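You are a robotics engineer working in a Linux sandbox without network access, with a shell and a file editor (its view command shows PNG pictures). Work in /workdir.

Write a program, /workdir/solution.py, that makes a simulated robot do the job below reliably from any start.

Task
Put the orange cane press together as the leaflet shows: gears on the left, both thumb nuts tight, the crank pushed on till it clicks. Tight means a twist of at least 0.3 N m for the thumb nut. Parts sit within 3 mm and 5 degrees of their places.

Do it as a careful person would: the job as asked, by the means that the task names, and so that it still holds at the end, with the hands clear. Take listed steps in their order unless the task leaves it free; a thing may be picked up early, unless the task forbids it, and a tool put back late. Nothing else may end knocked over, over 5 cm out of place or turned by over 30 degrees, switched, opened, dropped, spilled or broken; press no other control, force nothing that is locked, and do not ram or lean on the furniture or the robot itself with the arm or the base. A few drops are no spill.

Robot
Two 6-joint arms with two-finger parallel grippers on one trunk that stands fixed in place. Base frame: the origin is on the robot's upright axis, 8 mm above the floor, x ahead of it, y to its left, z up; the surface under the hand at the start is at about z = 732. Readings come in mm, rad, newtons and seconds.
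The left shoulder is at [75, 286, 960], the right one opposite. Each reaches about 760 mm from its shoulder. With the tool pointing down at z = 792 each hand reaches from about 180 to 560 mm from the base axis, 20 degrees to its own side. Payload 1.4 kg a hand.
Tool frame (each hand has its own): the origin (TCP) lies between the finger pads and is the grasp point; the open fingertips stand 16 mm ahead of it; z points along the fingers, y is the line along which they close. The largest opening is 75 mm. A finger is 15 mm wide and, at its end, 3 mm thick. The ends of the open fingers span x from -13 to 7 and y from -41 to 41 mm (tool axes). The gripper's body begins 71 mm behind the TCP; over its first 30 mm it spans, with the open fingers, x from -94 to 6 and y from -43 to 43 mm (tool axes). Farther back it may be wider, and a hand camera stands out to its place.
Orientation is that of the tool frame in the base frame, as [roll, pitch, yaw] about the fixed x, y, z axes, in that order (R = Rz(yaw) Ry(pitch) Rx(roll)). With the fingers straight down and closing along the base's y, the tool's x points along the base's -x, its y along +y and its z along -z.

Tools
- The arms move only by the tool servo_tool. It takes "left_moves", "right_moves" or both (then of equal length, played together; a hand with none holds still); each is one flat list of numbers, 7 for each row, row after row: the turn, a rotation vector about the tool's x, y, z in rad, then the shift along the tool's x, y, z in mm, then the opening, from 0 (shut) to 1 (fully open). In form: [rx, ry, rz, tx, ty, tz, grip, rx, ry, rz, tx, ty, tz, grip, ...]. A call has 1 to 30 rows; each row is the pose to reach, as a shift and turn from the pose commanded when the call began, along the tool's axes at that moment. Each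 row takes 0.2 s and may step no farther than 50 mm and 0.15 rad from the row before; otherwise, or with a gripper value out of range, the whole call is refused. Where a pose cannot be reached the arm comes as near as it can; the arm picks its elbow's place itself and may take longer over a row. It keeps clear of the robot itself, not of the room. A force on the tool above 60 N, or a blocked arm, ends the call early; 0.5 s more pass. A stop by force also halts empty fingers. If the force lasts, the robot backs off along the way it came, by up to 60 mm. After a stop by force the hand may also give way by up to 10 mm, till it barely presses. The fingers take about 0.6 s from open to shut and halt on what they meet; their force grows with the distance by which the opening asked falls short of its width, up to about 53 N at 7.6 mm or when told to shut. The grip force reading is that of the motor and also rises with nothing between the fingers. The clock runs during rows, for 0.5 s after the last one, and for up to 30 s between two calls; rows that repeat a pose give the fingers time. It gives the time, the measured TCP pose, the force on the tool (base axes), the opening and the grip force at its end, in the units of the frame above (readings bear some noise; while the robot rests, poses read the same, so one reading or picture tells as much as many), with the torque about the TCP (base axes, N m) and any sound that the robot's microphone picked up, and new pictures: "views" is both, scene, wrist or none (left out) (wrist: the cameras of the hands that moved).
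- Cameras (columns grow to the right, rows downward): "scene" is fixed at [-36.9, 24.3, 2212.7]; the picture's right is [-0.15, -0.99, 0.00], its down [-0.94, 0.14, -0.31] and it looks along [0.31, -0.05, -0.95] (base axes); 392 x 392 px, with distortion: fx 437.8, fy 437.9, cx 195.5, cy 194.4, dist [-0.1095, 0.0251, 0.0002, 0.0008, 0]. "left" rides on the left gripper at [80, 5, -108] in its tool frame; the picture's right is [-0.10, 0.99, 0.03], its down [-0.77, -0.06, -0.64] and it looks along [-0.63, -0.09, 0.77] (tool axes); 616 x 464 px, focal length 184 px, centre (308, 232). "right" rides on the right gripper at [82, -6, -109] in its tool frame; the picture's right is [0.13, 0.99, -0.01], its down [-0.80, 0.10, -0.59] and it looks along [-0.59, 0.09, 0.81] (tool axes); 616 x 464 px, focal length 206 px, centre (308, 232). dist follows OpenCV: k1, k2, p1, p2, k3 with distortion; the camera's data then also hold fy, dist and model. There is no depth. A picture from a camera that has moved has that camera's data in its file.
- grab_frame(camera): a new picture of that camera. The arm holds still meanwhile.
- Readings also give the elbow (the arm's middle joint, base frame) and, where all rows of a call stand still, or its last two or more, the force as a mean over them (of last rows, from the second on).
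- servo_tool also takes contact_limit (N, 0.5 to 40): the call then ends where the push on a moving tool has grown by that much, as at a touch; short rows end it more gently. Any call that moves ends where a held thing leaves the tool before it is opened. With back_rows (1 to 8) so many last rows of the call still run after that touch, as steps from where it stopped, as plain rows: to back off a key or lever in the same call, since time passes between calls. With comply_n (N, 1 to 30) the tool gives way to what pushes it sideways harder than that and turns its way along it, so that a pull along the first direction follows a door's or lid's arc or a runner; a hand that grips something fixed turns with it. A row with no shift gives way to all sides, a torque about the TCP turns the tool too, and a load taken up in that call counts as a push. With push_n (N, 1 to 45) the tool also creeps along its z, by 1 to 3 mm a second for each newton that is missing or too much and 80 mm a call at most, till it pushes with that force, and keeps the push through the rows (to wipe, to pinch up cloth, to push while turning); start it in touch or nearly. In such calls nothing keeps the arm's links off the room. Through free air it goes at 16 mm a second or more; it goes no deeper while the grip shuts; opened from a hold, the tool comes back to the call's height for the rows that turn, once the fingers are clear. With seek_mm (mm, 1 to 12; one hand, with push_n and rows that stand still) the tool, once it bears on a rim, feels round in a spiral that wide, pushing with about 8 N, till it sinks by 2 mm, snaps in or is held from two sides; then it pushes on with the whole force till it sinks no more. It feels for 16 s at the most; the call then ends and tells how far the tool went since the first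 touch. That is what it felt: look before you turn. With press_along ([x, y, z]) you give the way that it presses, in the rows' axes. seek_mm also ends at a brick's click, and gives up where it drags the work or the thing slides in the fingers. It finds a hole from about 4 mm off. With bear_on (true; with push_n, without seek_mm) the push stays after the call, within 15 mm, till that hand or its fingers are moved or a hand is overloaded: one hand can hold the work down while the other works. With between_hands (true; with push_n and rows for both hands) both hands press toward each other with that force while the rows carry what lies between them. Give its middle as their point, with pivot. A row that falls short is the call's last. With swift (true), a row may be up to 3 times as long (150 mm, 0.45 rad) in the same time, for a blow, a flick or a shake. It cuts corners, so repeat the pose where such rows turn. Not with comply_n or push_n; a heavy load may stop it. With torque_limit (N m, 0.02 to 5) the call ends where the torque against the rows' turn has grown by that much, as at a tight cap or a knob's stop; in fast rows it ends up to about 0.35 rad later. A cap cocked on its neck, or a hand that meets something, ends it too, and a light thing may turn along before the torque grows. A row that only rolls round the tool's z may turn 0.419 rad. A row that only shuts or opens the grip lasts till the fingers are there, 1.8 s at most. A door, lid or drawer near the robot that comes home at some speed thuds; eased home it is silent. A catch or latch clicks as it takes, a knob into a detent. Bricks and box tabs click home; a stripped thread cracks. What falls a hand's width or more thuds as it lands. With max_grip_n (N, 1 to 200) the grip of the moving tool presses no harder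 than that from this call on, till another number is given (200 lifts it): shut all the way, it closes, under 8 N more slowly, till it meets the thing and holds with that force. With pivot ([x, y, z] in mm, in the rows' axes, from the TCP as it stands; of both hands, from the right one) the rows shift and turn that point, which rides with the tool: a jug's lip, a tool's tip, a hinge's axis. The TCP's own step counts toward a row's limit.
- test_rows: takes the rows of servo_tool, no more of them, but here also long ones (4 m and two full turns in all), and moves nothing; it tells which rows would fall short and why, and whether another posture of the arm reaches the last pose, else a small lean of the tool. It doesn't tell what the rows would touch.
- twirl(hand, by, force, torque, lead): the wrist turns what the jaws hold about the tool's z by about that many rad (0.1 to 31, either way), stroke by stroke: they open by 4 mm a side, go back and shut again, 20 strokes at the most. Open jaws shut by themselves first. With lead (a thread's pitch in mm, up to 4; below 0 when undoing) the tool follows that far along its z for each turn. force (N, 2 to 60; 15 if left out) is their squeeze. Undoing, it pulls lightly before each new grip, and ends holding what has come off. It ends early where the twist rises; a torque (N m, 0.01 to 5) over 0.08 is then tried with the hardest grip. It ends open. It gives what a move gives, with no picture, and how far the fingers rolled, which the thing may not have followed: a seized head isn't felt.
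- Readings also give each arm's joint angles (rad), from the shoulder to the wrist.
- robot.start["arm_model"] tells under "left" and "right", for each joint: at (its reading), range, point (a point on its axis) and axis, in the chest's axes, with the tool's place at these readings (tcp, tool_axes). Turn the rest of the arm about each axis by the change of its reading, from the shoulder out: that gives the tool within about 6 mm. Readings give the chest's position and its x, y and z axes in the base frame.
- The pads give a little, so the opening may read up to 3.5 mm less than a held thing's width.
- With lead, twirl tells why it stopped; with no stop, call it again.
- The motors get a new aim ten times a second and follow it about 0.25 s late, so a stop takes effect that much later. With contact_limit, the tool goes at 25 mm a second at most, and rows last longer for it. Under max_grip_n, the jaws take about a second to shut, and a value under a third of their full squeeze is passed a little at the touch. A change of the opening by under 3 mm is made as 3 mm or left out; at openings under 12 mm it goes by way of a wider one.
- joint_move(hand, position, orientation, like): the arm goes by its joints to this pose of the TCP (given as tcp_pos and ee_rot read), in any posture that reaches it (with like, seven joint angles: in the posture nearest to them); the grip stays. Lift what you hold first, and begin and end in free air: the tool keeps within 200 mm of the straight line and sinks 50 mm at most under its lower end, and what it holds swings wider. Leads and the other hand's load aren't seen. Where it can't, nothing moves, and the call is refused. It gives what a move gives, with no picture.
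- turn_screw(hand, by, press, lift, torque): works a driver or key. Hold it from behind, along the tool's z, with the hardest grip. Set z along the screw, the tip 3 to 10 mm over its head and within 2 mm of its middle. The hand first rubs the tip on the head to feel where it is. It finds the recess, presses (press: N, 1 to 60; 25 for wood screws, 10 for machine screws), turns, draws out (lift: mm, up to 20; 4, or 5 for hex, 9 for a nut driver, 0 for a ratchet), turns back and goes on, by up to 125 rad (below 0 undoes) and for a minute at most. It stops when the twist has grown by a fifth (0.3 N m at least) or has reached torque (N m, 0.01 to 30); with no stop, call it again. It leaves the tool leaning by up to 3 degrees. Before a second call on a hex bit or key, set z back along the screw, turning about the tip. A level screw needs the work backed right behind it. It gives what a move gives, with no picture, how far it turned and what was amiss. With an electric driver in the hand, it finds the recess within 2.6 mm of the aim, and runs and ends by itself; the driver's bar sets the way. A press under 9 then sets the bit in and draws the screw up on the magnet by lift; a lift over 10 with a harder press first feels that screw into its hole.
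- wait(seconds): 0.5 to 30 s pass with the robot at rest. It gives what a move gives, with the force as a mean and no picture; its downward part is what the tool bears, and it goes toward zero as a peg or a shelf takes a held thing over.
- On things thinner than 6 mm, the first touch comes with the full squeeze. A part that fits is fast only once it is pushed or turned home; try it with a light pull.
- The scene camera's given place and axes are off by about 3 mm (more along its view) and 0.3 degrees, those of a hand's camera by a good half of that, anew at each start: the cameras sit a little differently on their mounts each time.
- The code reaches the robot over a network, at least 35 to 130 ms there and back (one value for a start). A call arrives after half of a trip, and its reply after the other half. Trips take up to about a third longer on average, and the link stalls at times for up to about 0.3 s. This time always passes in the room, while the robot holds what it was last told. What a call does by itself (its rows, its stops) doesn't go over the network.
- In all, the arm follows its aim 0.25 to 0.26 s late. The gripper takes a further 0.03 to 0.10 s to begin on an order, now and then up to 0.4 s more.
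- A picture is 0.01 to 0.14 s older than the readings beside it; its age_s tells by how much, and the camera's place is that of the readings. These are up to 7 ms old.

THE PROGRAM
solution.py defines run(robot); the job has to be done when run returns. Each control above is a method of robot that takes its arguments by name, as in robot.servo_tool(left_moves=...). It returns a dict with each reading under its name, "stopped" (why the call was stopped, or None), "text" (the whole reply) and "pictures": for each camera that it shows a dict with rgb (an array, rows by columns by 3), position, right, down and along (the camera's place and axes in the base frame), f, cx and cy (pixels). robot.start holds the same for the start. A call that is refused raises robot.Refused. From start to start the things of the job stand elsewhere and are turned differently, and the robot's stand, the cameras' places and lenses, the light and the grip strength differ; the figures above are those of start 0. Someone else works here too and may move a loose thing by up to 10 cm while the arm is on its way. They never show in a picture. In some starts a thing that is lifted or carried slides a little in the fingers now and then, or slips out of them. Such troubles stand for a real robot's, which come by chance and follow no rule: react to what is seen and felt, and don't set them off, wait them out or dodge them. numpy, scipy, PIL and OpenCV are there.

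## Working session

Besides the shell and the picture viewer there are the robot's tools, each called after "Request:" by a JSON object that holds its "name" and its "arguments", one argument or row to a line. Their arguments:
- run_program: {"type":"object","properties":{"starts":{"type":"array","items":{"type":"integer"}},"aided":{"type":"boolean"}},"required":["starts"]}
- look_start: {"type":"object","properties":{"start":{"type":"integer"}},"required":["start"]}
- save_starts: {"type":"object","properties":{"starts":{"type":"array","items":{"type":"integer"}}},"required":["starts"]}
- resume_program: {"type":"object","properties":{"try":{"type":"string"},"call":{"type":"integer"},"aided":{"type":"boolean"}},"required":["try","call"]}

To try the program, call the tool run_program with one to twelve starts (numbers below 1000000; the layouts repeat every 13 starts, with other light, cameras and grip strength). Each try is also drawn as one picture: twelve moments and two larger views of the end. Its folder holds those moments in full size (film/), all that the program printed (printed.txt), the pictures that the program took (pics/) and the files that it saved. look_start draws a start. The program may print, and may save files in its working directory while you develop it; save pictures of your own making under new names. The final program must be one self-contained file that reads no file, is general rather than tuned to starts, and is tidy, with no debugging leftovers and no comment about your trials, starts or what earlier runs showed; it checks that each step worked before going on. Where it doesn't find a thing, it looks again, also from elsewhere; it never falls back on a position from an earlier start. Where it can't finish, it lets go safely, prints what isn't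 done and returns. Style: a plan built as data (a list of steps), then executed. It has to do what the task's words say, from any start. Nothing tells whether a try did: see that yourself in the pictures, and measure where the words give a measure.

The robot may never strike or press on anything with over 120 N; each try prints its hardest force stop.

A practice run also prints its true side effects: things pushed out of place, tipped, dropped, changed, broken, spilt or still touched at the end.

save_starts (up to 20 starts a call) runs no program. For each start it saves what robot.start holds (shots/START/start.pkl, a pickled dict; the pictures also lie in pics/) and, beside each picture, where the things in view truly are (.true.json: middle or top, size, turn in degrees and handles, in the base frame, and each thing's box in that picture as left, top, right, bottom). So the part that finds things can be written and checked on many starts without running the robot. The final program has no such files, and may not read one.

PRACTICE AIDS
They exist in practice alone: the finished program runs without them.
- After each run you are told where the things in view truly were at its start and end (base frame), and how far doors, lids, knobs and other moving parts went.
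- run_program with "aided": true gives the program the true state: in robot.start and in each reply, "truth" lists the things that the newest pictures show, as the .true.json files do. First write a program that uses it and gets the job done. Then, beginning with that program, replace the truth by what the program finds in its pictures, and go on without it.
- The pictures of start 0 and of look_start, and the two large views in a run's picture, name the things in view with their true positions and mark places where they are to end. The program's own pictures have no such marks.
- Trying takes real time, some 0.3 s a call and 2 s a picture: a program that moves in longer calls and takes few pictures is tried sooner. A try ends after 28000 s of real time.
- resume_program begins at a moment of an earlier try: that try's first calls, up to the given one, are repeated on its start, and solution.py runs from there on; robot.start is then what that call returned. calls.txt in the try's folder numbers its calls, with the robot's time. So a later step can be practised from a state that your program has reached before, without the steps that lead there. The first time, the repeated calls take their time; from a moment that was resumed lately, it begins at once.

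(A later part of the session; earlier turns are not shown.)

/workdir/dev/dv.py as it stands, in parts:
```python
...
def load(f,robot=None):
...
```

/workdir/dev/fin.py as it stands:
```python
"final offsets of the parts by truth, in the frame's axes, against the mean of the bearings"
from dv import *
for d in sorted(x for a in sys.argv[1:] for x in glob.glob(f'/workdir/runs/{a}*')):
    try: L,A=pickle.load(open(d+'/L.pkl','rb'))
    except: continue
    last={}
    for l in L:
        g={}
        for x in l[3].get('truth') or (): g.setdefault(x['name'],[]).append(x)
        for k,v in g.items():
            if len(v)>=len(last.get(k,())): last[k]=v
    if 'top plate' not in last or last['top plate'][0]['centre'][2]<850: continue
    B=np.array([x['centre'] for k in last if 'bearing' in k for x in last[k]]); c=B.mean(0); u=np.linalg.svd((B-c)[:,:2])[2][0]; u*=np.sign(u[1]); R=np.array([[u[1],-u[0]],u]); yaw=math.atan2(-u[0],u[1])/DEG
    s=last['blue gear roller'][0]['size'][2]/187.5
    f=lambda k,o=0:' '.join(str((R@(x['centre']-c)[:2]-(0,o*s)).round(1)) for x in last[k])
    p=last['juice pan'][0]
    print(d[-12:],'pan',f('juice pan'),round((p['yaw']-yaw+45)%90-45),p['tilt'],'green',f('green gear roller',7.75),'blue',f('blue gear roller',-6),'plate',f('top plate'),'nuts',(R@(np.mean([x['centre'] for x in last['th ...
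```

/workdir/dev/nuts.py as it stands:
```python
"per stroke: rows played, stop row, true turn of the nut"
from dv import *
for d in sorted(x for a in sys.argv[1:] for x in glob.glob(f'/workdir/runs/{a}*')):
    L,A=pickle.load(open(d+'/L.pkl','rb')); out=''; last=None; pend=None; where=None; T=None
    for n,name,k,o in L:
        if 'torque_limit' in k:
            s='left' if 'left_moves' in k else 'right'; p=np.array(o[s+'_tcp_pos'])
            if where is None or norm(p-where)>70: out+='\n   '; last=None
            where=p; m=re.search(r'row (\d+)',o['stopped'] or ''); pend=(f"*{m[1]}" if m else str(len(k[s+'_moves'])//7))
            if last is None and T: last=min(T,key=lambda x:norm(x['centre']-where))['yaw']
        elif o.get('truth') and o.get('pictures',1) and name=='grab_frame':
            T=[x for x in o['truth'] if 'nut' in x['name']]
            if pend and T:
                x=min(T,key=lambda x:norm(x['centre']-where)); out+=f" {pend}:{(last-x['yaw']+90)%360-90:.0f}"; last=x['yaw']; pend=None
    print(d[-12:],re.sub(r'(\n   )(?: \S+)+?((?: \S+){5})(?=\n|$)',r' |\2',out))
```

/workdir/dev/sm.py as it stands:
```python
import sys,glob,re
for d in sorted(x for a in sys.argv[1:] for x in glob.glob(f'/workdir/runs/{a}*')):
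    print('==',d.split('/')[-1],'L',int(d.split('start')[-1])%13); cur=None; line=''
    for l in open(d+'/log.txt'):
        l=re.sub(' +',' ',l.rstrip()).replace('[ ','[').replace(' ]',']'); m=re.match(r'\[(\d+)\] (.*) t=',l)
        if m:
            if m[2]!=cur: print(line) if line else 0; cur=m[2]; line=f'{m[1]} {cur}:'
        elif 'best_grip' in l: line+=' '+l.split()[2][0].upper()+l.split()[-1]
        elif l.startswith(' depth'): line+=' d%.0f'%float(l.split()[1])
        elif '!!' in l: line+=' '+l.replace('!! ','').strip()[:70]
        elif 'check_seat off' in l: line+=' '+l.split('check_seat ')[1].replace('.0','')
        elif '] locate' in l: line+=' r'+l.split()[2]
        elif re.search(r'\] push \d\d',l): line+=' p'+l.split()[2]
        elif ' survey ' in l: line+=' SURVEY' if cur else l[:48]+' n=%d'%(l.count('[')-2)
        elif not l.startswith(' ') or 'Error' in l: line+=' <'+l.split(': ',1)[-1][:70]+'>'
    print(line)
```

```bash
cd /workdir/dev; python3 sm.py 052 | cut -c1-220; python3 fin.py 052; python3 nuts.py 052
```

```text
== 052_start250 L 3
 [6-27] survey scale 0.976 [475. -101. 739.] thu n=13
27 juice pan: R0 <the fingers did not get to the juice pan> R0 <the juice pan is not where it was> SURVEY R5 [76] heard: thud [76] stopped in row 17 (right hand): the held thing left the tool; the <the right arm stopped 
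155 left brass bearing: L35 d12 r0.65 off [-0.3 0.5 0. 0.4 -0.1 0.5] truth [463, -36, 793] -87 0
185 right brass bearing: L50 R15 d8 r0.64 off [0.1 0.5 -0.6 0.6 0.1 -0.3] truth [469, -150, 793] 93 0
233 green gear roller: R13 d8 r0.60 off [-0.7 0.3 1.8 -1.5 -0.3 -0.2] truth [465, -86, 803] -177 90
262 left white bearing: L35 d11 r0.67 off [0.1 0.5 -0. -0.2 0.8 -0.5] truth [464, -36, 826] 93 0
293 right white bearing: [293-293] best_pull PULL right [795. -497.] by [-116. -31.] tilt 60 <the white bearing is gone> SURVEY [320-320] best_pull PULL right [766. -490.] by [-116. -31.] tilt 60 <the white bearing is go
416 blue gear roller: R13 d6 r0.58 off [-0.6 -0.6 0.5 -0.3 2.3 -0.4] truth [466, -101, 849] -177 90
452 left black bearing: R35 [467] stopped in row 29 (right hand): the held thing left the tool; th <the right arm stopped short: stopped in row 29 (right hand): the held > SURVEY R20 d9 r0.77 off [-0.4 0.8 0.9 0.1 0. -0.
520 right black bearing: L30 R20 d8 r0.82 off [0.3 -1.1 0.3 -0.5 0.1 -0.5] truth [469, -151, 866] 93 0
565 top plate: L50 d11 r0.69 off [1.2 -2.9 -1.4 0.2 -0.4 -0.3] truth [467, -94, 898] -87 0
600 left thumb nut: R35 d-1 d-1 d6
811 right thumb nut: R14 d7
994 crank: R8 R15 d13 [1040] heard: snap p10 <END 1056 2133.7 183 MB 419>
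== 052_start251 L 4
 [6-27] survey scale 0.933 [351. 59. 744.] thumb n=13
27 juice pan: L0 d16 r0.83 r0.68 r0.70 r0.66 <the juice pan did not sit right> d16 r0.75 r0.73 off [-0.5 0.4 -0.6 -1.8 1.6 0.3] truth [352, 60, 765] 89 3
139 left brass bearing: L35 d10 r0.59 off [0. -0. -0.2 -0.9 -0.4 0.5] truth [355, 113, 793] -91 0
169 right brass bearing: L20 d8 r0.58 off [-0.2 2.6 0.2 5.5 -0.1 0.8] truth [352, 5, 793] -91 0
194 green gear roller: L21 d6 r0.66 off [0.3 0.4 -1.4 -0.7 -1.3 -0.3] truth [354, 67, 803] -1 90
225 left white bearing: L5 d8 r0.65 off [-0.3 0.5 0.9 0.1 -0.1 -0.1] truth [355, 114, 826] -91 0
253 right white bearing: L15 d3 d3 d8 r0.63 off [0.8 -0.2 1.4 -0.7 -0. -0.3] truth [353, 4, 826] 89 0
285 blue gear roller: R20 d13 [316] stopped in row 8 (right hand): the force on the tool changed by  r0.61 off [-0.5 -1. 1. -0.4 3.4 -0.7] truth [353, 51, 847] -2 90
330 left black bearing: L0 d11 r0.71 off [-0.7 -0.3 0.8 -0.2 0.7 0.1] truth [355, 113, 863] -91 0
359 right black bearing: L15 d10 r0.79 off [0.3 -0.6 0.9 -0.3 0.2 0.] truth [353, 4, 863] -91 0
384 top plate: L25 d8 r0.70 off [-0.6 0.9 -0.3 -0.1 -0.1 -0.] truth [353, 60, 894] -91 0
412 left thumb nut: L25 d8
554 right thumb nut: L15 d-1 d0 d-0 d-0 d-1 d-0 d-0 d0 d0 d0 d1 d12
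736 crank: R9 d15 [763] heard: snap p12 p10 <END 787 1633.5 160 MB 418>
== 052_start252 L 5
 [6-27] survey scale 1.035 [477. -36. 743.] thum n=13
27 juice pan: L15 d12 r0.77 r0.64 off [-0.8 -1.4 1.2 -0.1 0. -1.5] truth [482, -39, 769] 90 0
81 left brass bearing: R35 d9 r0.56 off [0.1 0.1 0.7 -1. -1. -0.3] truth [479, 22, 803] 91 0
110 right brass bearing: L45 d4 d5 d4 d5 d3 d4 d4 d4 d5 d10 r0.61 off [-0.1 -0.3 0.6 0.4 -0.3 0.2] truth [482, -100, 803] -89 0
182 green gear roller: R13 d8 r0.63 off [-1.1 -0.1 0.8 -0.1 -2.4 -0.6] truth [479, -33, 814] -179 90
214 left white bearing: L45 d1 d2 d3 d3 d0 d1 d2 d2 d10 [271] stopped in row 9 (left hand): the force on the tool changed by a r0.56 off [0. -0.1 1.5 -1.6 -0.3 0.3] truth [479, 22, 839] -89 0
286 right white bearing: L50 d4 d5 d5 d13 r0.58 off [-0.1 -0.1 2.1 -0.9 0.1 0.] truth [482, -99, 839] 91 0
327 blue gear roller: R22 R20 d4 d9 r0.68 off [0.9 -1.1 0.7 -0.3 -0.7 -0.5] truth [481, -47, 862] 1 90
378 left black bearing: L25 d10 r0.66 off [0.3 -0.6 1.3 -0.6 0.1 -0.] truth [480, 21, 880] 91 0
405 right black bearing: R35 R20 d8 r0.76 off [-0.4 0.5 0.3 -0.2 0.2 0.1] truth [481, -99, 880] -89 0
456 top plate: L35 d3 d12 r0.50 off [-1.2 0. 0.5 -1.1 -1.4 0.4] truth [480, -39, 914] 91 0
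488 left thumb nut: L20 d8
683 right thumb nut: R25 d7
890 crank: R22 d13 p12 p15 [916] heard: snap p18 p10 <END 934 1878.0 135 MB 416>
== 052_start253 L 6
 [6-27] survey scale 1.030 [509. -34. 742.] thum n=13
27 juice pan: R0 d11 r0.76 r0.74 r0.69 r0.76 <the fingers did not get to the juice pan> r0.63 r0.79 off [2. -0.9 0.7 0.1 -2.5 1.] truth [514, -35, 777] 133 3
112 left brass bearing: R30 d4 d4 d6 r0.62 off [-0.6 0.4 1.3 0.1 1.6 -0.4] truth [472, 7, 807] 133 0
151 right brass bearing: R45 d3 d3 d7 r0.65 off [-0.7 0.5 -1. 1. -0.6 -1.] truth [552, -82, 807] -48 0
197 green gear roller: R25 R21 d4 d14 r0.62 off [-0.6 -0.8 1.1 -1.3 -0.7 -1.6] truth [508, -32, 819] 42 90
243 left white bearing: L20 [254] stopped in row 6 (left hand): the held thing left the tool; the  <the left arm stopped short: stopped in row 6 (left hand): the held thi> SURVEY L25 R30 d4 d10 r0.60 off [0.4 0.5 0.8 -0.
329 right white bearing: L15 R35 d8 r0.61 off [-0.3 1.2 0.9 -0.3 0.5 0.3] truth [553, -81, 843] 132 0
377 blue gear roller: R40 R10 d8 r0.45 off [-0.5 -1. 0.7 2.1 0.2 -0.5] truth [517, -40, 866] -138 90
429 left black bearing: R25 d7 r0.64 off [0.3 0.8 1.1 0.1 0.1 0.3] truth [472, 7, 884] 132 0
457 right black bearing: R35 d8 r0.84 off [0.4 -1. -0.7 -0.8 0.2 0.1] truth [553, -81, 884] -48 0
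482 top plate: L25 L35 d8 r0.68 off [-0.8 0.7 0.5 -0.1 0.6 -0.3] truth [511, -36, 918] 133 0
528 left thumb nut: L25 d9
706 right thumb nut: L50 d0 d1 d0 d1 d6
958 crank: R30 d11 [992] heard: snap p12 p10 <END 1019 2080.2 155 MB 412>
== 052_start254 L 7
 [8-29] survey scale 0.926 [401. -155. 734.] top n=11
29 juice pan: R0 d14 r0.71 r0.78 off [0.2 -0.8 -1.9 -0.9 0.6 0.7] truth [403, -166, 757] -93 0
81 left brass bearing: L40 d4 d5 d4 d11 r0.73 off [-0.2 0.2 0.8 -0.2 0.2 -0.4] truth [406, -113, 787] 85 0
120 right brass bearing: R20 d10 r0.65 off [-0.1 0.2 0.1 -1. 0. 0.3] truth [398, -221, 787] 86 0
148 green gear roller: R13 L20 d12 r0.56 off [2.1 0.8 -0.9 0.7 -0.2 -0.7] truth [404, -159, 797] 176 90
209 left white bearing: R0 d9 r0.60 off [-0.1 0.6 1.7 0.3 -0.1 -0.4] truth [406, -114, 819] 86 0
240 right white bearing: L0 R15 d11 r0.63 off [0. -0.4 0.9 -0. -0.1 -0.6] truth [398, -221, 819] -95 0
287 blue gear roller: R13 d10 r0.64 off [1.1 -1.4 0.9 0.9 0.6 0.2] truth [403, -174, 841] 176 90
319 left black bearing: L30 d13 r0.67 off [0.1 -0.7 1. -0.9 0.1 0.] truth [406, -113, 857] 86 0
347 right black bearing: R45 R15 d10 r0.78 off [0.2 0. 0.6 -0.1 0.1 0.3] truth [398, -221, 857] -94 0
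399 top plate: R20 d10 r0.74 off [0.4 0.2 0.7 0.1 -0.2 -0.3] truth [403, -167, 887] -94 0 SURVEY
448 left thumb nut: R0 d10
599 right thumb nut: R0 d11
727 crank: R14 d12 p12 p15 p18 p21 p24 [758] heard: snap p27 p10 <END 779 1561.9 134 MB 415>
== 052_start255 L 8
 [6-27] survey scale 0.981 [420. -4. 728.] thumb n=13
27 juice pan: L0 d12 r0.66 r0.68 r0.66 off [-0.2 0.6 -0.9 -0.6 1.1 -0.5] truth [420, -9, 757] 89 0
78 left brass bearing: L5 d5 d12 r0.66 off [-0. -0.6 -0.3 -1.8 -0.2 -0.4] truth [421, 47, 789] -91 0
106 right brass bearing: L20 d12 r0.63 off [0.5 -0. -0.1 -0.4 -0.1 -0.7] truth [420, -67, 789] -91 0
137 green gear roller: R21 d7 [164] stopped in row 10 (right hand): the force on the tool changed by <the green gear roller did not go in> d6 r0.57 off [-0.5 0.5 -0.6 -0.1 1.2 -0.1] truth [419, -4, 799] -1 90
204 left white bearing: R45 d5 d10 r0.60 off [-0.4 0.4 1.3 -0.3 -0.2 0.2] truth [421, 47, 822] -90 0
230 right white bearing: L30 d8 r0.66 off [-0.8 0.4 1.3 -1.1 -0.1 0.2] truth [419, -66, 822] -91 0
264 blue gear roller: R10 d6 r0.48 off [-0. 1. -2.8 4.4 0.2 0.] truth [421, -17, 845] -1 90
302 left black bearing: L10 d3 d12 r0.70 off [-0.1 -0.5 0.4 -1.1 -0.1 -0.3] truth [421, 47, 861] 89 0
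334 right black bearing: L25 d4 d14 r0.77 off [-0.3 -0.3 0.4 -0.8 -0.2 -0.1] truth [419, -66, 861] -91 0
361 top plate: L30 d10 r0.62 off [-0.2 0.1 -0.7 -0.6 -0. -0.2] truth [420, -9, 894] -91 0
400 left thumb nut: L1 d8
534 right thumb nut: L25 d1 d1 d1 d1 d1 d1 d1 d2 d2 d12
717 crank: R0 d14 p12 p15 p18 [746] heard: snap p21 p10 <END 786 1592.2 148 MB 401>
== 052_start256 L 9
 [8-29] survey scale 0.974 [507. -74. 729.] thum n=13
29 juice pan: L15 d16 r0.78 r0.63 r0.66 off [0.5 3. 3.6 6.3 0.6 -0.1] truth [517, -72, 754] -87 0
93 left brass bearing: L35 d5 d10 r0.62 off [0.1 0.7 -0.1 1.8 -0.1 1.3] truth [512, -16, 786] 95 0
129 right brass bearing: R20 d6 r0.70 off [0.2 0.1 0.3 0.5 -0.1 -0.4] truth [520, -130, 786] 94 0
159 green gear roller: R30 d9 r0.61 off [1.6 -2.9 -0.8 -0.7 0. 0.2] truth [517, -69, 797] -176 90
191 left white bearing: L35 d4 d11 r0.70 r0.73 r0.72 r0.69 <the white bearing did not sit right> d4 d11 r0.71 r0.64 r0.64 r0.67 <the white bearing did not sit right> d6 r0.56 off [-0.2 -0.3 1.4 -0.1 -0.1 -0.1] truth [511
311 right white bearing: L10 R20 d8 r0.64 off [0.1 0.1 1.2 -0.4 -0.3 -0.2] truth [520, -130, 820] -86 0
360 blue gear roller: R21 d5 d10 r0.62 off [-1.4 0.4 2.3 0.5 -0.1 0.5] truth [516, -80, 842] 4 90
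393 left black bearing: L35 d10 r0.73 off [0.2 -0.2 0.8 -0.1 -0.3 0.4] truth [511, -17, 859] -86 0
420 right black bearing: L10 R20 d8 r0.76 off [-0. -1.2 -0.5 -0. 0.6 0.] truth [520, -130, 859] 94 0
465 top plate: [465-465] best_pull PULL left [666. 41.] by [-60. 104.] tilt 36 [465-472] drag to [655. 65.] L50 d4 d10 r0.63 off [0.4 0.9 -1.1 0. -0. -0.6] truth [516, -73, 891] 93 0
501 left thumb nut: L20 d3 d4 d-1 d-0 d0 d1 d1 d1 d4 d13
859 right thumb nut: L50 <the thumb nut is not where it was> L50 d1 d1 d1 d1 d1 d2 d1 d1 d1 d1 d1 d1 d1 d2 d1 d1 d1 d2 d0 d1 d1 d1 d1 d1 <the thumb nut did not find its way in> d0 d1 d0 d1 d0 d1 d1 d2 d1 d1 d6
1264 crank: R22 d6 d6 d5 d6 d13 p12 p15 p18 p21 [1338] heard: snap p24 p10 <END 1355 2419.5 185 MB 397>
== 052_start257 L 10
 [6-27] survey scale 0.942 [505. -144. 748.] thu n=13
27 juice pan: R5 d13 r0.72 r0.69 r0.72 r0.73 <the juice pan did not sit right> d15 r0.72 r0.76 off [-0.3 -0.6 -1.1 -0.9 1.5 -0.1] truth [501, -139, 772] -83 0
148 left brass bearing: R20 d9 r0.75 off [-0.1 -0.3 0.6 -0.1 0.1 -0.3] truth [495, -86, 803] -84 0
178 right brass bearing: R20 d8 r0.62 off [0.1 1.9 0.1 3.3 0.5 -0.] truth [507, -194, 803] -84 0
212 green gear roller: R22 d7 r0.64 off [1.6 -0.5 -1.7 -1.2 -0.8 -0.5] truth [500, -134, 813] 7 90
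243 left white bearing: R30 d8 r0.68 off [0.6 -0.1 0.8 -0. -0.1 -0.4] truth [495, -85, 836] -84 0
273 right white bearing: L15 R20 <the white bearing is not where it was> R20 d4 d12 r0.67 off [0.3 -0.3 1.3 -0.6 0.1 0.] truth [507, -195, 836] -84 0
349 blue gear roller: R18 d14 r0.66 off [-0.7 1.9 1.6 -1.8 0.4 -0.7] truth [501, -145, 857] -173 90
382 left black bearing: L5 R20 R20 d3 d17 r0.63 off [0.4 0.8 0.8 0.2 0. 0.3] truth [495, -85, 874] 96 0
447 right black bearing: L5 R20 d8 r0.75 off [-0.1 -0.1 0.6 0.1 -0. 0.1] truth [507, -195, 874] -84 0
491 top plate: R25 d10 r0.74 off [-0.6 -0.9 -0.2 0.2 0.2 -0.1] truth [500, -141, 905] 96 0
522 left thumb nut: R35 d6
705 right thumb nut: R30 d8
917 crank: L37 R22 d14 p12 [965] heard: snap p15 p10 <END 981 1933.0 143 MB 403>
052_start250 pan [ 1.5 -0.2] -1 0 green [0.8 0.2] blue [ 0.2 -1.3] plate [ 0.4 -1.2] nuts [0.  0.3]
052_start251 pan [-1.9  1.1] 0 3 green [-1.   0.9] blue [ 0.3 -0.2] plate [-0.9  1.1] nuts [0.2 0.2]
052_start252 pan [ 1.2 -0.2] -1 0 green [ 0.3 -1.2] blue [ 0. -1.] plate [-0.8  0.8] nuts [-0.3 -0.2]
052_start253 pan [2.9 0.5] 1 3 green [-0.2 -1.9] blue [ 0.4 -0.6] plate [-1.2 -1.1] nuts [0.1 0.4]
052_start254 pan [0.9 1.2] 1 0 green [0.5 0. ] blue [ 0.5 -1.2] plate [0.9 1.2] nuts [-0.   0.2]
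052_start255 pan [-0.5  0.5] 0 0 green [ 0.4 -1. ] blue [-0.4 -1.7] plate [-0.5  0.5] nuts [-0.5 -0.5]
052_start256 pan [1.2 0.9] -1 0 green [-0.4 -1.5] blue [-0.3 -1.1] plate [ 1.2 -0.1] nuts [-0.3  0. ]
052_start257 pan [0.5 1.1] 0 0 green [ 0.  -1.1] blue [-0.3 -0.2] plate [ 1.2 -1. ] nuts [-0.2 -0.3]
052_start250  | 23:150 *12:72 *3:4 *3:2 *3:2 | 22:150 *13:83 *3:5 *3:2 *4:5
052_start251  | 27:180 28:177 *3:5 *3:2 *3:3 | 27:180 *24:172 *3:5 *3:4 *3:3
052_start252  | 23:151 22:149 *5:14 *3:4 *2:3 | 19:120 19:120 *4:15 *3:-2 *3:2
052_start253  | 22:151 *7:43 *3:3 *3:2 *3:1 | 15:90 15:91 *3:8 *3:2 *3:1
052_start254  | *4:2 *4:4 *4:0 *4:2 *3:3 | 27:181 *20:109 *3:6 *3:3 *3:1
052_start255  | 27:179 27:179 *12:31 *4:3 *5:4 | 27:178 *8:42 *4:4 *4:3 *6:4
052_start256  | 19:120 *18:117 *3:2 *3:3 *3:0 | 18:118 19:120 *9:14 *3:3 *3:4
052_start257  | 22:151 22:149 *9:44 *3:4 *3:5 | 18:117 *8:51 *3:4 *3:4 *3:4
```

```bash
cd /workdir/dev; cat fin.py; for r in 040 041 042 043 044 045 049; do python3 fin.py $r 2>/dev/null | cut -c1-50; done; grep -n "" ../runs/052_start251/log.txt | sed -n 3,200p | awk '/brass/{exit} {print}' | cut -c1-170 | grep -v weigh | tail -42
```

```text
"final offsets of the parts by truth, in the frame's axes, against the mean of the bearings"
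from dv import *
for d in sorted(x for a in sys.argv[1:] for x in glob.glob(f'/workdir/runs/{a}*')):
    try: L,A=pickle.load(open(d+'/L.pkl','rb'))
    except: continue
    last={}
    for l in L:
        g={}
        for x in l[3].get('truth') or (): g.setdefault(x['name'],[]).append(x)
        for k,v in g.items():
            if len(v)>=len(last.get(k,())): last[k]=v
    if 'top plate' not in last or last['top plate'][0]['centre'][2]<850: continue
    B=np.array([x['centre'] for k in last if 'bearing' in k for x in last[k]]); c=B.mean(0); u=np.linalg.svd((B-c)[:,:2])[2][0]; u*=np.sign(u[1]); R=np.array([[u[1],-u[0]],u]); yaw=math.atan2(-u[0],u[1])/DEG
    s=last['blue gear roller'][0]['size'][2]/187.5
    f=lambda k,o=0:' '.join(str((R@(x['centre']-c)[:2]-(0,o*s)).round(1)) for x in last[k])
    p=last['juice pan'][0]
    print(d[-12:],'pan',f('juice pan'),round((p['yaw']-yaw+45)%90-45),p['tilt'],'green',f('green gear roller',7.75),'blue',f('blue gear roller',-6),'plate',f('top plate'),'nuts',(R@(np.mean([x['centre'] for x in last['thumb nut']],0)-c)[:2]).round(1))
043_start161 pan [1.9 1.6] -1 0 green [-0.  -0.4] 
043_start167 pan [-1.4  1. ] -1 3 green [ 1.4 -1.2
043_start168 pan [-0.4 -2.2] 1 0 green [ 0. -0.] b
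043_start173 pan [-1.5  0.3] -1 3 green [1.3 0.1] 
044_start156 pan [ 2.  -0.8] 0 0 green [ 0.7 -0.2]
044_start158 pan [4.7 1.5] 0 3 green [-0.   0.1] b
044_start159 pan [ 0.9 -1.2] 1 0 green [-0.7 -2.7]
044_start173 pan [ 0.2 -0.5] 1 0 green [ 0.  -0.7]
045_start209 pan [1.4 0.2] 0 0 green [-0.3 -2. ] b
045_start210 pan [ 1.7 -0.5] 0 0 green [-0.3  0.4]
045_start213 pan [-0.5 -1.5] -1 0 green [-0.4 -2.5
045_start214 pan [2.4 1.4] 0 0 green [ 0.  -0.2] b
045_start217 pan [1.5 0. ] -2 0 green [ 0.9 -2.5] 
045_start218 pan [0.6 0.9] 2 0 green [ 0.2 -1.3] b
045_start219 pan [ 1.3 -0.3] -1 0 green [-0.9 -0.9
045_start220 pan [0.3 1.2] 0 0 green [-0.  -1.7] b
049_start222 pan [ 2.4 -1. ] -1 3 green [-0.1 -1.2
049_start223 pan [ 0.7 -1.4] -2 0 green [ 0.7 -0.3
049_start230 pan [ 1.4 -1.1] -1 0 green [-0.2 -2.5
049_start232 pan [1.8 0.8] 1 0 green [-0.4  0.2] b
049_start233 pan [-2.1  1.1] 0 0 green [0.6 0.3] b
049_start234 pan [24.   0.9] 0 4 green [-1.3  0.6]
049_start240 pan [ 1.4 -1.5] 0 0 green [-0.5  0.5]
049_start244 pan [1.6 0.8] 1 0 green [ 1.2 -1.4] b
27:  [64-67] settle 0.7 [-2.  -0.1 -0.5 -0.2  0.2 -0.3] F[ 0. -0. -0.]
28:  [67-68] settle 0.6 [-0.2  0.3 -0.2 -0.4  0.2 -0.9] F[ 2. -1. -0.]
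29:  [68-72] settle 0.9 [-0.4 -0.3 -0.4 -1.4 -0.  -0.2] F[-0.  0.  0.]
30:[74] juice pan t=162 cpu=32
31:  [77] tried 0.83 frame 0.75 moved [-1.8 -0.   1.7  0.3  3.1  1.1] true [353.1  60.  740.2]
32:  [77-77] locate 0.83
33:  [81] tried 0.68 frame 0.72 moved [-1.3  2.  -3.1  0.4  1.9  1.2] true [352.8  58.  738. ]
34:  [81-81] locate 0.68
35:  [86] tried 0.70 frame 0.76 moved [ 0.8  1.6 -0.2 -0.3  3.7  0.3] true [350.3  58.4 742.2]
36:  [86-86] locate 0.70
37:  [91] tried 0.66 frame 0.70 moved [ 0.3 -0.2  0.   0.5  4.5  1. ] true [350.7  60.4 741.9]
38:  [91-91] locate 0.66
39:  [98-99] settle 0.2 [ 0.3  0.1 -0.5 -0.4 -0.1 -0.2] F[-0. -0. -2.]
40:  [99-100] settle 0.4 [-0.9  0.4  0.5 -0.3  0.2 -0.1] F[-0. -0.  0.]
41:  [100-101] grip 0 -> 2.2
42:juice pan: the juice pan did not sit right
43:[102] juice pan t=257 cpu=42
44:  [103] track 72 73 fr 69 moved [-1.1 -0.9  2.7 -1.7 -0.1 -0.5] true [352.6  59.4 740.1] tilt 26.4/28
46:  [107] track 61 69 62 68 fr 67 69 moved [-0.8  0.8  0.6  0.5 -0.1  0.7] true [353.1  58.5 739.4] tilt 29.5/31
47:  [110] track 65 69 65 69 fr 68 71 moved [-0.5  0.4  0.4  0.2  0.   0.3] true [352.7  58.3 739.8] tilt 29.9/31
48:  [110-111] settle 0.8 [ 1.  -0.9  1.7  0.1 -0.3 -0.3] F[-0. -0. -0.]
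49:  depth 15.7 [-0.8  0.8 -0.3]
50:  [112-113] feel True off [-1.1  2.1 -0.8  0.2 -0.  -0. ] F[ 1.  0. -0.]
51:  left 58.8
52:  [115] track 67 69 66 67 fr 65 67 moved [-0.2  0.1  0.4 -0.3 -0.2 -0.2] true [353.   59.2 740.1] tilt 29.6/31
53:  [115-117] settle 0.7 [ 0.3  0.5 -0.1 -0.4 -0.2 -0.4] F[-0.  1. -2.]
54:  [117-118] feel True off [-1.5  2.3 -0.1  0.3  0.  -0.4] F[0. 1. 0.]
55:  left 15.5
56:  [120] track 66 68 66 69 fr 67 64 moved [ 0.1 -0.  -0.1 -0.5 -0.  -0.3] true [354.2  59.5 739.2] tilt 29.9/31
57:  [120-121] settle 0.7 [ 0.5  0.1  0.7 -0.7 -0.4 -0.7] F[ 0. -0. -2.]
58:  [121-122] feel True off [-0.1 -0.9  0.9 -0.  -0.  -0.3] F[-1.  1.  0.]
59:  left 7.7
60:  [122-124] settle 0.9 [ 1.1  0.3  1.  -0.  -0.2  0.1] F[-1. -0.  0.]
61:  [125-127] settle 1.0 [-0.6 -0.  -2.  -0.3 -0.   0.1] F[-1. -0. -0.]
62:  [127-130] settle 1.0 [-1.3  0.4 -0.7 -0.2 -0.5 -0.4] F[ 0. -1. -0.]
63:  [130-131] settle 0.7 [ 0.4  0.3 -0.4 -0.5 -0.9 -0.5] F[-0.  0. -1.]
64:[133] juice pan t=308 cpu=50
65:  [136] tried 0.75 frame 0.75 moved [-1.1  1.6  0.6  0.9  2.6  0.3] true [352.5  58.6 741.4]
66:  [136-136] locate 0.75
67:  [139] tried 0.73 frame 0.71 moved [-0.5  0.4 -0.6 -1.8  1.6  0.3] true [352.1  59.2 742.5]
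68:  [139-139] locate 0.73
69:  [133-139] check_seat off [-0.5  0.4 -0.6 -1.8  1.6  0.3] truth [352.0, 60.0, 765.0] 89.0 3
```

```bash
cd /workdir/dev; grep -n "" ../runs/052_start253/log.txt | sed -n 3,200p | awk '/brass/{exit} {print}' | cut -c1-170 | grep -v "weigh\|locate" | tail -26; ls pa0.py pv.py pf.py; head -30 pv.py
```

```text
18:  [50] track 73 57 74 55 fr 70 66 moved [-0.8 -0.1  0.3 -0.1  0.2 -0.1] true [512.5 -37.3 747. ] tilt 29.6/30
19:  [50-51] settle 0.9 [-0.7  0.6 -0.1 -0.1 -0.1 -0. ] F[ 1. -1. -1.]
20:  [51-52] feel True off [-1.8 -0.3 -0.9 -0.1 -0.   0.2] F[-1.  0.  1.]
21:  left 14.9
22:  [54] track 78 61 78 60 fr 73 68 moved [-0.1 -0.3  0.   0.4 -0.1  0.1] true [511.9 -37.1 747.6] tilt 29.9/30
23:  [54-55] settle 1.0 [-0.5  0.7 -0.4  0.1 -0.   0.2] F[-0.  1. -0.]
24:  [55-56] feel True off [-1.4  0.9  0.1  0.2 -0.3  0.2] F[-0.  0.  0.]
25:  left 6.9
26:  [56-64] settle 1.3 [ 0.6 -0.4  1.6 -0.2 -0.8 -0.2] F[ 1.  1. -1.]
27:  [65-69] settle 0.8 [-2.4  0.4 -0.3  0.4 -0.3  0.3] F[-1.  0.  0.]
28:  [69-73] settle 0.9 [-1.3 -0.  -1.5  0.3 -1.2  0.8] F[ 0.  0. -1.]
29:  [73-77] settle 1.6 [-0.1  0.1 -0.7  0.4 -2.4  0.9] F[ 1.  0. -0.]
30:[79] juice pan t=169 cpu=34
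31:  [82] tried 0.76 frame 0.75 moved [ 2.5  1.1  2.8  2.6 -2.5  1.1] true [512.9 -36.7 748.7]
33:  [85] tried 0.74 frame 0.74 moved [ 2.1  0.4  1.7  0.9 -3.6  1. ] true [513.2 -36.  749.8]
35:  [88] tried 0.69 frame 0.61 moved [ 1.6  0.1  3.  -1.  -1.8  0.7] true [513.4 -36.1 748.6]
37:  [91] REFRAME 0.00 -> 0.75
38:  [91] tried 0.76 frame 0.75 moved [ 2.4  0.7  2.   1.4 -4.1  1.1] true [513.2 -36.3 749.6]
40:  [96-100] settle 1.5 [-2.3 -1.9  5.4 -0.2  0.2  0. ] F[-6. -3.  9.]
41:  [100-105] settle 6.7 [-1.9 -2.3  8.7 -0.2  0.2  0.3] F[-11.  -6.  16.]
42:  [105-106] grip 20 -> 20.5
43:juice pan: the fingers did not get to the juice pan
44:[107] juice pan t=261 cpu=43
45:  [109] tried 0.63 frame 0.67 moved [ 1.2  0.5  3.  -0.8 -1.6  0.7] true [513.8 -36.1 748.5]
47:  [112] tried 0.79 frame 0.68 moved [ 2.  -0.9  0.6  0.1 -2.5  1. ] true [512.3 -35.3 750.9]
49:  [107-112] check_seat off [ 2.  -0.9  0.7  0.1 -2.5  1. ] truth [514.0, -35.0, 777.0] 133.0 3
pa0.py
pf.py
pv.py
"collect views of the pan"
from rp import *
import re
out=[]
for d in sorted(glob.glob('/workdir/runs/03[89]_*')):
    run=d[-12:]; T=open(f'{d}/log.txt').read().split('] left brass')[0]; parts=re.split(r'\n\[(\d+)\] juice pan t=[^\n]*',T)
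    for s,b in zip(parts[1::2],parts[2::2]):
        ns=[int(x) for x in re.findall(r'\[(\d+)\] track',b)][:3]
        w,st,at,N=replay(run,s); W=w.world; t=W.find(PAN)[0]; h=t.carrier
        for n in ns:
            at(n); w.out=[h]+[h.partner]*(N[n-1][1]=='grab_frame' and n-1>int(s)); V=[]; tr=World.track
            W.track=lambda views,*a:(V.extend(views),tr(W,views,*a))[1]
            w.look_at_load(t)
        if not ns:
            n=[int(x) for x in re.findall(r'\[(\d+)\] (?:confirm|tried)',b)][0]
            at(n); h=[h for h in w.hands if h.side==N[n][2]['camera']][0]
            V=[w.look(h,t)]; w.belief.loosen(t.place,twist_spread(2,.04)); r=W.observe(V[0],t)
        for k,v in enumerate(V): out.append((f'{d}/raw/{n+1-len(V)+k}.png',inv(v.pose())@t.pose(),W.scale,W.blockers(v,t),len(V)+k))
pickle.dump(out,open('pv.pkl','wb')); print(len(out))
ims=[]
for p,C,s,bl,k in out[:12:2]:
    v=View(loadpic(p),lambda:np.eye(4),[],None); c=apply(C,[[0,0,10]])[0]; ims.append(zoom(v,[],c,85*190/c[2],500))
mont(ims,3)
```

```bash
cd /workdir/dev; cat > pans.py <<'E'
"pan inspections against the truth"
from dv import *
import re
for d in sorted(x for a in sys.argv[1:] for x in glob.glob(f'/workdir/runs/{a}*')):
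    try: L,A=pickle.load(open(d+'/L.pkl','rb'))
    except: continue
    last={}; T={}
    for l in L:
        g={}
        for x in l[3].get('truth') or (): g.setdefault(x['name'],[]).append(x)
        if 'juice pan' in g and l[1]=='grab_frame': T[l[0]]=g['juice pan'][0]
        for k,v in g.items():
            if len(v)>=len(last.get(k,())): last[k]=v
    if 'top plate' not in last or last['top plate'][0]['centre'][2]<850: continue
    B=np.array([x['centre'] for k in last if 'bearing' in k for x in last[k]]); c=B.mean(0); u=np.linalg.svd((B-c)[:,:2])[2][0]; u*=np.sign(u[1]); R=np.array([[u[1],-u[0]],u])
    c=(c+np.mean([x['centre'] for x in last['thumb nut']],0))/2
    txt=open(d+'/log.txt').read().split('] left brass')[0]
    for b in re.split(r'\n\[\d+\] juice pan t=[^\n]*',txt):
        m=re.findall(r'\[(\d+)\] tried (\S+) frame \S+ moved \[([^\]]*)\]',b)
        if not m or 'locate' not in b: 
            tl=re.findall(r'tilt ([\d.]+)/',b); st=re.findall(r'settle \S+ \[([^\]]*)\]',b)[-1:]; continue
        E=np.array([[float(v) for v in x[2].split()] for x in m]); p=T.get(int(m[0][0]))
        if p: print(d[-12:-9],d[-3:],tl[-1:],(R@(p['centre']-c)[:2]).round(1),p['tilt'],'ry',E[:,4],'mean',E.mean(0).round(1)[[0,1,2,4]],'NG'*('did not get' in b)+'M'*('missed' in b))
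E
python3 pans.py 043 044 045 049 052 | grep -v "049 234"
```

```text
043 161 ['29.1'] [1.7 1.8] 0 ry [1.] mean [ 0.4  1.  -0.1  1. ] 
043 167 ['29.8'] [-2.5 -0. ] 3 ry [ 4.   3.9 -0.3  3.9 -0.3 -0.3  3.6 -0.2 -0.2 -0. ] mean [-1.2 -0.1  0.9  1.4] 
043 167 ['29.9'] [-1.5 -0.1] 3 ry [ 4.3  3.9 -0.1  3.9 -0.1 -0.2  3.8 -0.  -0.2  0.1] mean [-1.  -0.2  1.   1.5] 
043 167 ['39.5'] [-2.4  1. ] 3 ry [2.8 2.6 0.5 2.7 0.3 0.3 2.7 0.3 0.3 0.1] mean [-0.5  0.5  0.3  1.3] 
043 167 ['25.0'] [-1.4  0.9] 3 ry [ 3.7  3.8 -0.   3.7 -0.   0.1  3.7 -0.   0.1 -0. ] mean [-0.2  0.2  0.1  1.5] 
043 168 ['29.9'] [-0.4 -2.1] 0 ry [0.7] mean [-0.7 -0.7 -1.1  0.7] 
043 173 ['29.8'] [ 63.7 -17.1] 3 ry [ 3.9  3.9 -0.2  3.9 -0.3 -0.1  3.7 -0.2 -0.1 -0.1] mean [-0.7  0.2  0.8  1.4] 
043 173 ['29.5'] [ 63.8 -18.1] 3 ry [1.2] mean [-0.2  0.8 -0.4  1.2] 
044 156 ['29.4'] [ 2.1 -2.6] 0 ry [-0.3  1.7 -0.1  1.8] mean [ 0.7 -2.1  0.3  0.8] NG
044 156 ['29.4'] [ 2.1 -2.6] 0 ry [-0.3  1.8 -0.1  1.9] mean [ 0.8 -1.9  0.1  0.8] 
044 156 ['24.7'] [ 2.  -0.6] 0 ry [0.7 1.6] mean [ 0.5 -0.6  0.3  1.2] 
044 158 ['29.9'] [ 2.4 -1.8] 0 ry [ 0.5  0.9 -0.2  0.7] mean [ 0.8 -1.6 -2.   0.5] 
044 158 ['27.6'] [ 6.3 -1.3] 3 ry [-2.2 -3.  -2.1 -2.1] mean [ 4.  -0.8  3.3 -2.4] 
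044 158 ['40.1'] [5.  1.6] 3 ry [-2.6 -2.  -1.9 -2.2] mean [ 3.2  1.6  3.6 -2.2] M
044 158 ['40.1'] [5.  1.6] 3 ry [-1.8 -2.8 -1.9 -2.4] mean [ 3.6  1.6  3.2 -2.2] 
044 159 ['30.0'] [ 1.2 -1.4] 0 ry [0.5 2.2] mean [ 0.9 -1.  -1.   1.4] 
044 173 ['29.7'] [ 0.1 -0.7] 0 ry [0.6 0.4] mean [-0.3 -0.8 -0.4  0.5] 
045 209 ['35.2'] [ 3.4 -0.8] 3 ry [-1.  -1.9 -2.1 -1.6] mean [ 2.7 -0.   3.2 -1.6] 
045 209 ['34.7'] [1.4 0.3] 0 ry [0.8 0.2] mean [ 1.7  0.7 -0.4  0.5] 
045 210 ['29.6'] [ 2.2 -0.6] 0 ry [0.  0.6] mean [ 1.  -0.3  0.2  0.3] 
045 213 ['25.0'] [ 1.4 -2.3] 0 ry [ 1.3  1.   1.2 -9.3] mean [ 0.6 -1.6 -0.8 -1.5] 
045 213 ['39.7'] [-1.6 -2.2] 3 ry [3.8 5.6 4.  4. ] mean [-0.2 -1.7  0.6  4.4] 
045 213 ['24.9'] [-0.5 -1.2] 0 ry [ 1.2 -1.3  1.4] mean [-1.2 -0.5 -3.6  0.4] 
045 214 ['24.9'] [2.3 1.1] 0 ry [0.7 0.6] mean [0.1 0.2 0.1 0.6] 
045 217 ['25.5'] [ 1.5 -0. ] 0 ry [1.  0.1] mean [0.2 0.2 0.3 0.6] 
045 218 ['30.1'] [0.6 1.2] 0 ry [ 0.5 -1.4  0.9 -0.2] mean [ 0.4  2.   0.3 -0. ] NG
045 218 ['30.1'] [0.6 1.2] 0 ry [-1.   1.3] mean [-0.5  1.  -0.1  0.2] 
045 219 ['25.0'] [0.7 2.6] 0 ry [1.5 3.1 0.8 0. ] mean [ 0.2  2.  -1.2  1.3] 
045 219 ['24.9'] [ 1.4 -0.5] 0 ry [1.6 1.3] mean [ 0.  -0.6  0.6  1.5] 
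045 220 ['29.3'] [0.4 1.1] 0 ry [1.2 1.1] mean [-0.   0.3 -1.   1.2] 
049 222 ['29.5'] [ 2.5 -0.8] 3 ry [ 0.1 -1.5 -1.7 -3.1] mean [ 1.1 -0.4  3.  -1.5] 
049 223 ['30.6'] [ 1.1 -1.1] 0 ry [0.4 1.2] mean [-0.  -0.6 -0.8  0.8] 
049 230 ['29.2'] [ 1.4 -1.1] 0 ry [0.  1.5] mean [ 0.8 -0.5  0.6  0.8] 
049 232 ['25.0'] [1.7 0.6] 0 ry [1.2 0.7] mean [0.9 0.  0.1 1. ] 
049 233 [] [-1.8  1. ] 0 ry [-0.5  0.4] mean [-1.2  0.4  0.1 -0. ] 
049 233 [] [-1.8  1. ] 0 ry [1.  1.4 1.7] mean [-1.3 -0.1 -1.3  1.4] 
049 240 ['25.1'] [ 1.4 -1.4] 0 ry [-0.  -1.7] mean [ 1.7 -0.6 -2.6 -0.8] 
049 244 ['29.3'] [1.6 1.1] 0 ry [0.6 0.7 0.3 1.5] mean [ 0.6  1.2 -0.4  0.8] 
052 250 ['30.0'] [ 1.5 -0.4] 0 ry [0.7 0.8] mean [ 0.6 -0.2 -1.   0.8] 
052 251 ['30.0'] [-1.9  1. ] 3 ry [3.1 1.9 3.7 4.5] mean [-0.5  0.8 -0.4  3.3] 
052 251 ['29.9'] [-1.9  1. ] 3 ry [2.6 1.6] mean [-0.8  1.   0.   2.1] 
052 252 ['24.8'] [ 1.3 -0.1] 0 ry [0.7 0. ] mean [ 0.2 -1.   0.8  0.4] 
052 253 ['29.9'] [2.9 0.3] 3 ry [-2.5 -3.6 -1.8 -4.1] mean [ 2.2  0.6  2.4 -3. ] NG
052 253 ['29.9'] [2.9 0.3] 3 ry [-1.6 -2.5] mean [ 1.6 -0.2  1.8 -2. ] 
052 254 ['29.6'] [0.9 1.2] 0 ry [1.  0.6] mean [ 0.   0.4 -1.   0.8] 
052 255 ['29.4'] [-0.3  0.7] 0 ry [0.1 1.7 1.1] mean [-1.7  0.2 -4.2  1. ] 
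052 256 ['24.8'] [1.4 0.9] 0 ry [ 1.4 10.5  0.6] mean [ 0.4  1.2 -2.4  4.2] 
052 257 ['29.4'] [1.6 1.2] 0 ry [ 0.6 -0.4  0.5  1.3] mean [ 1.4  1.6 -0.6  0.5] 
052 257 ['29.1'] [0.6 1.3] 0 ry [-0.5  1.5] mean [ 0.2 -0.1 -0.9  0.5] 
```

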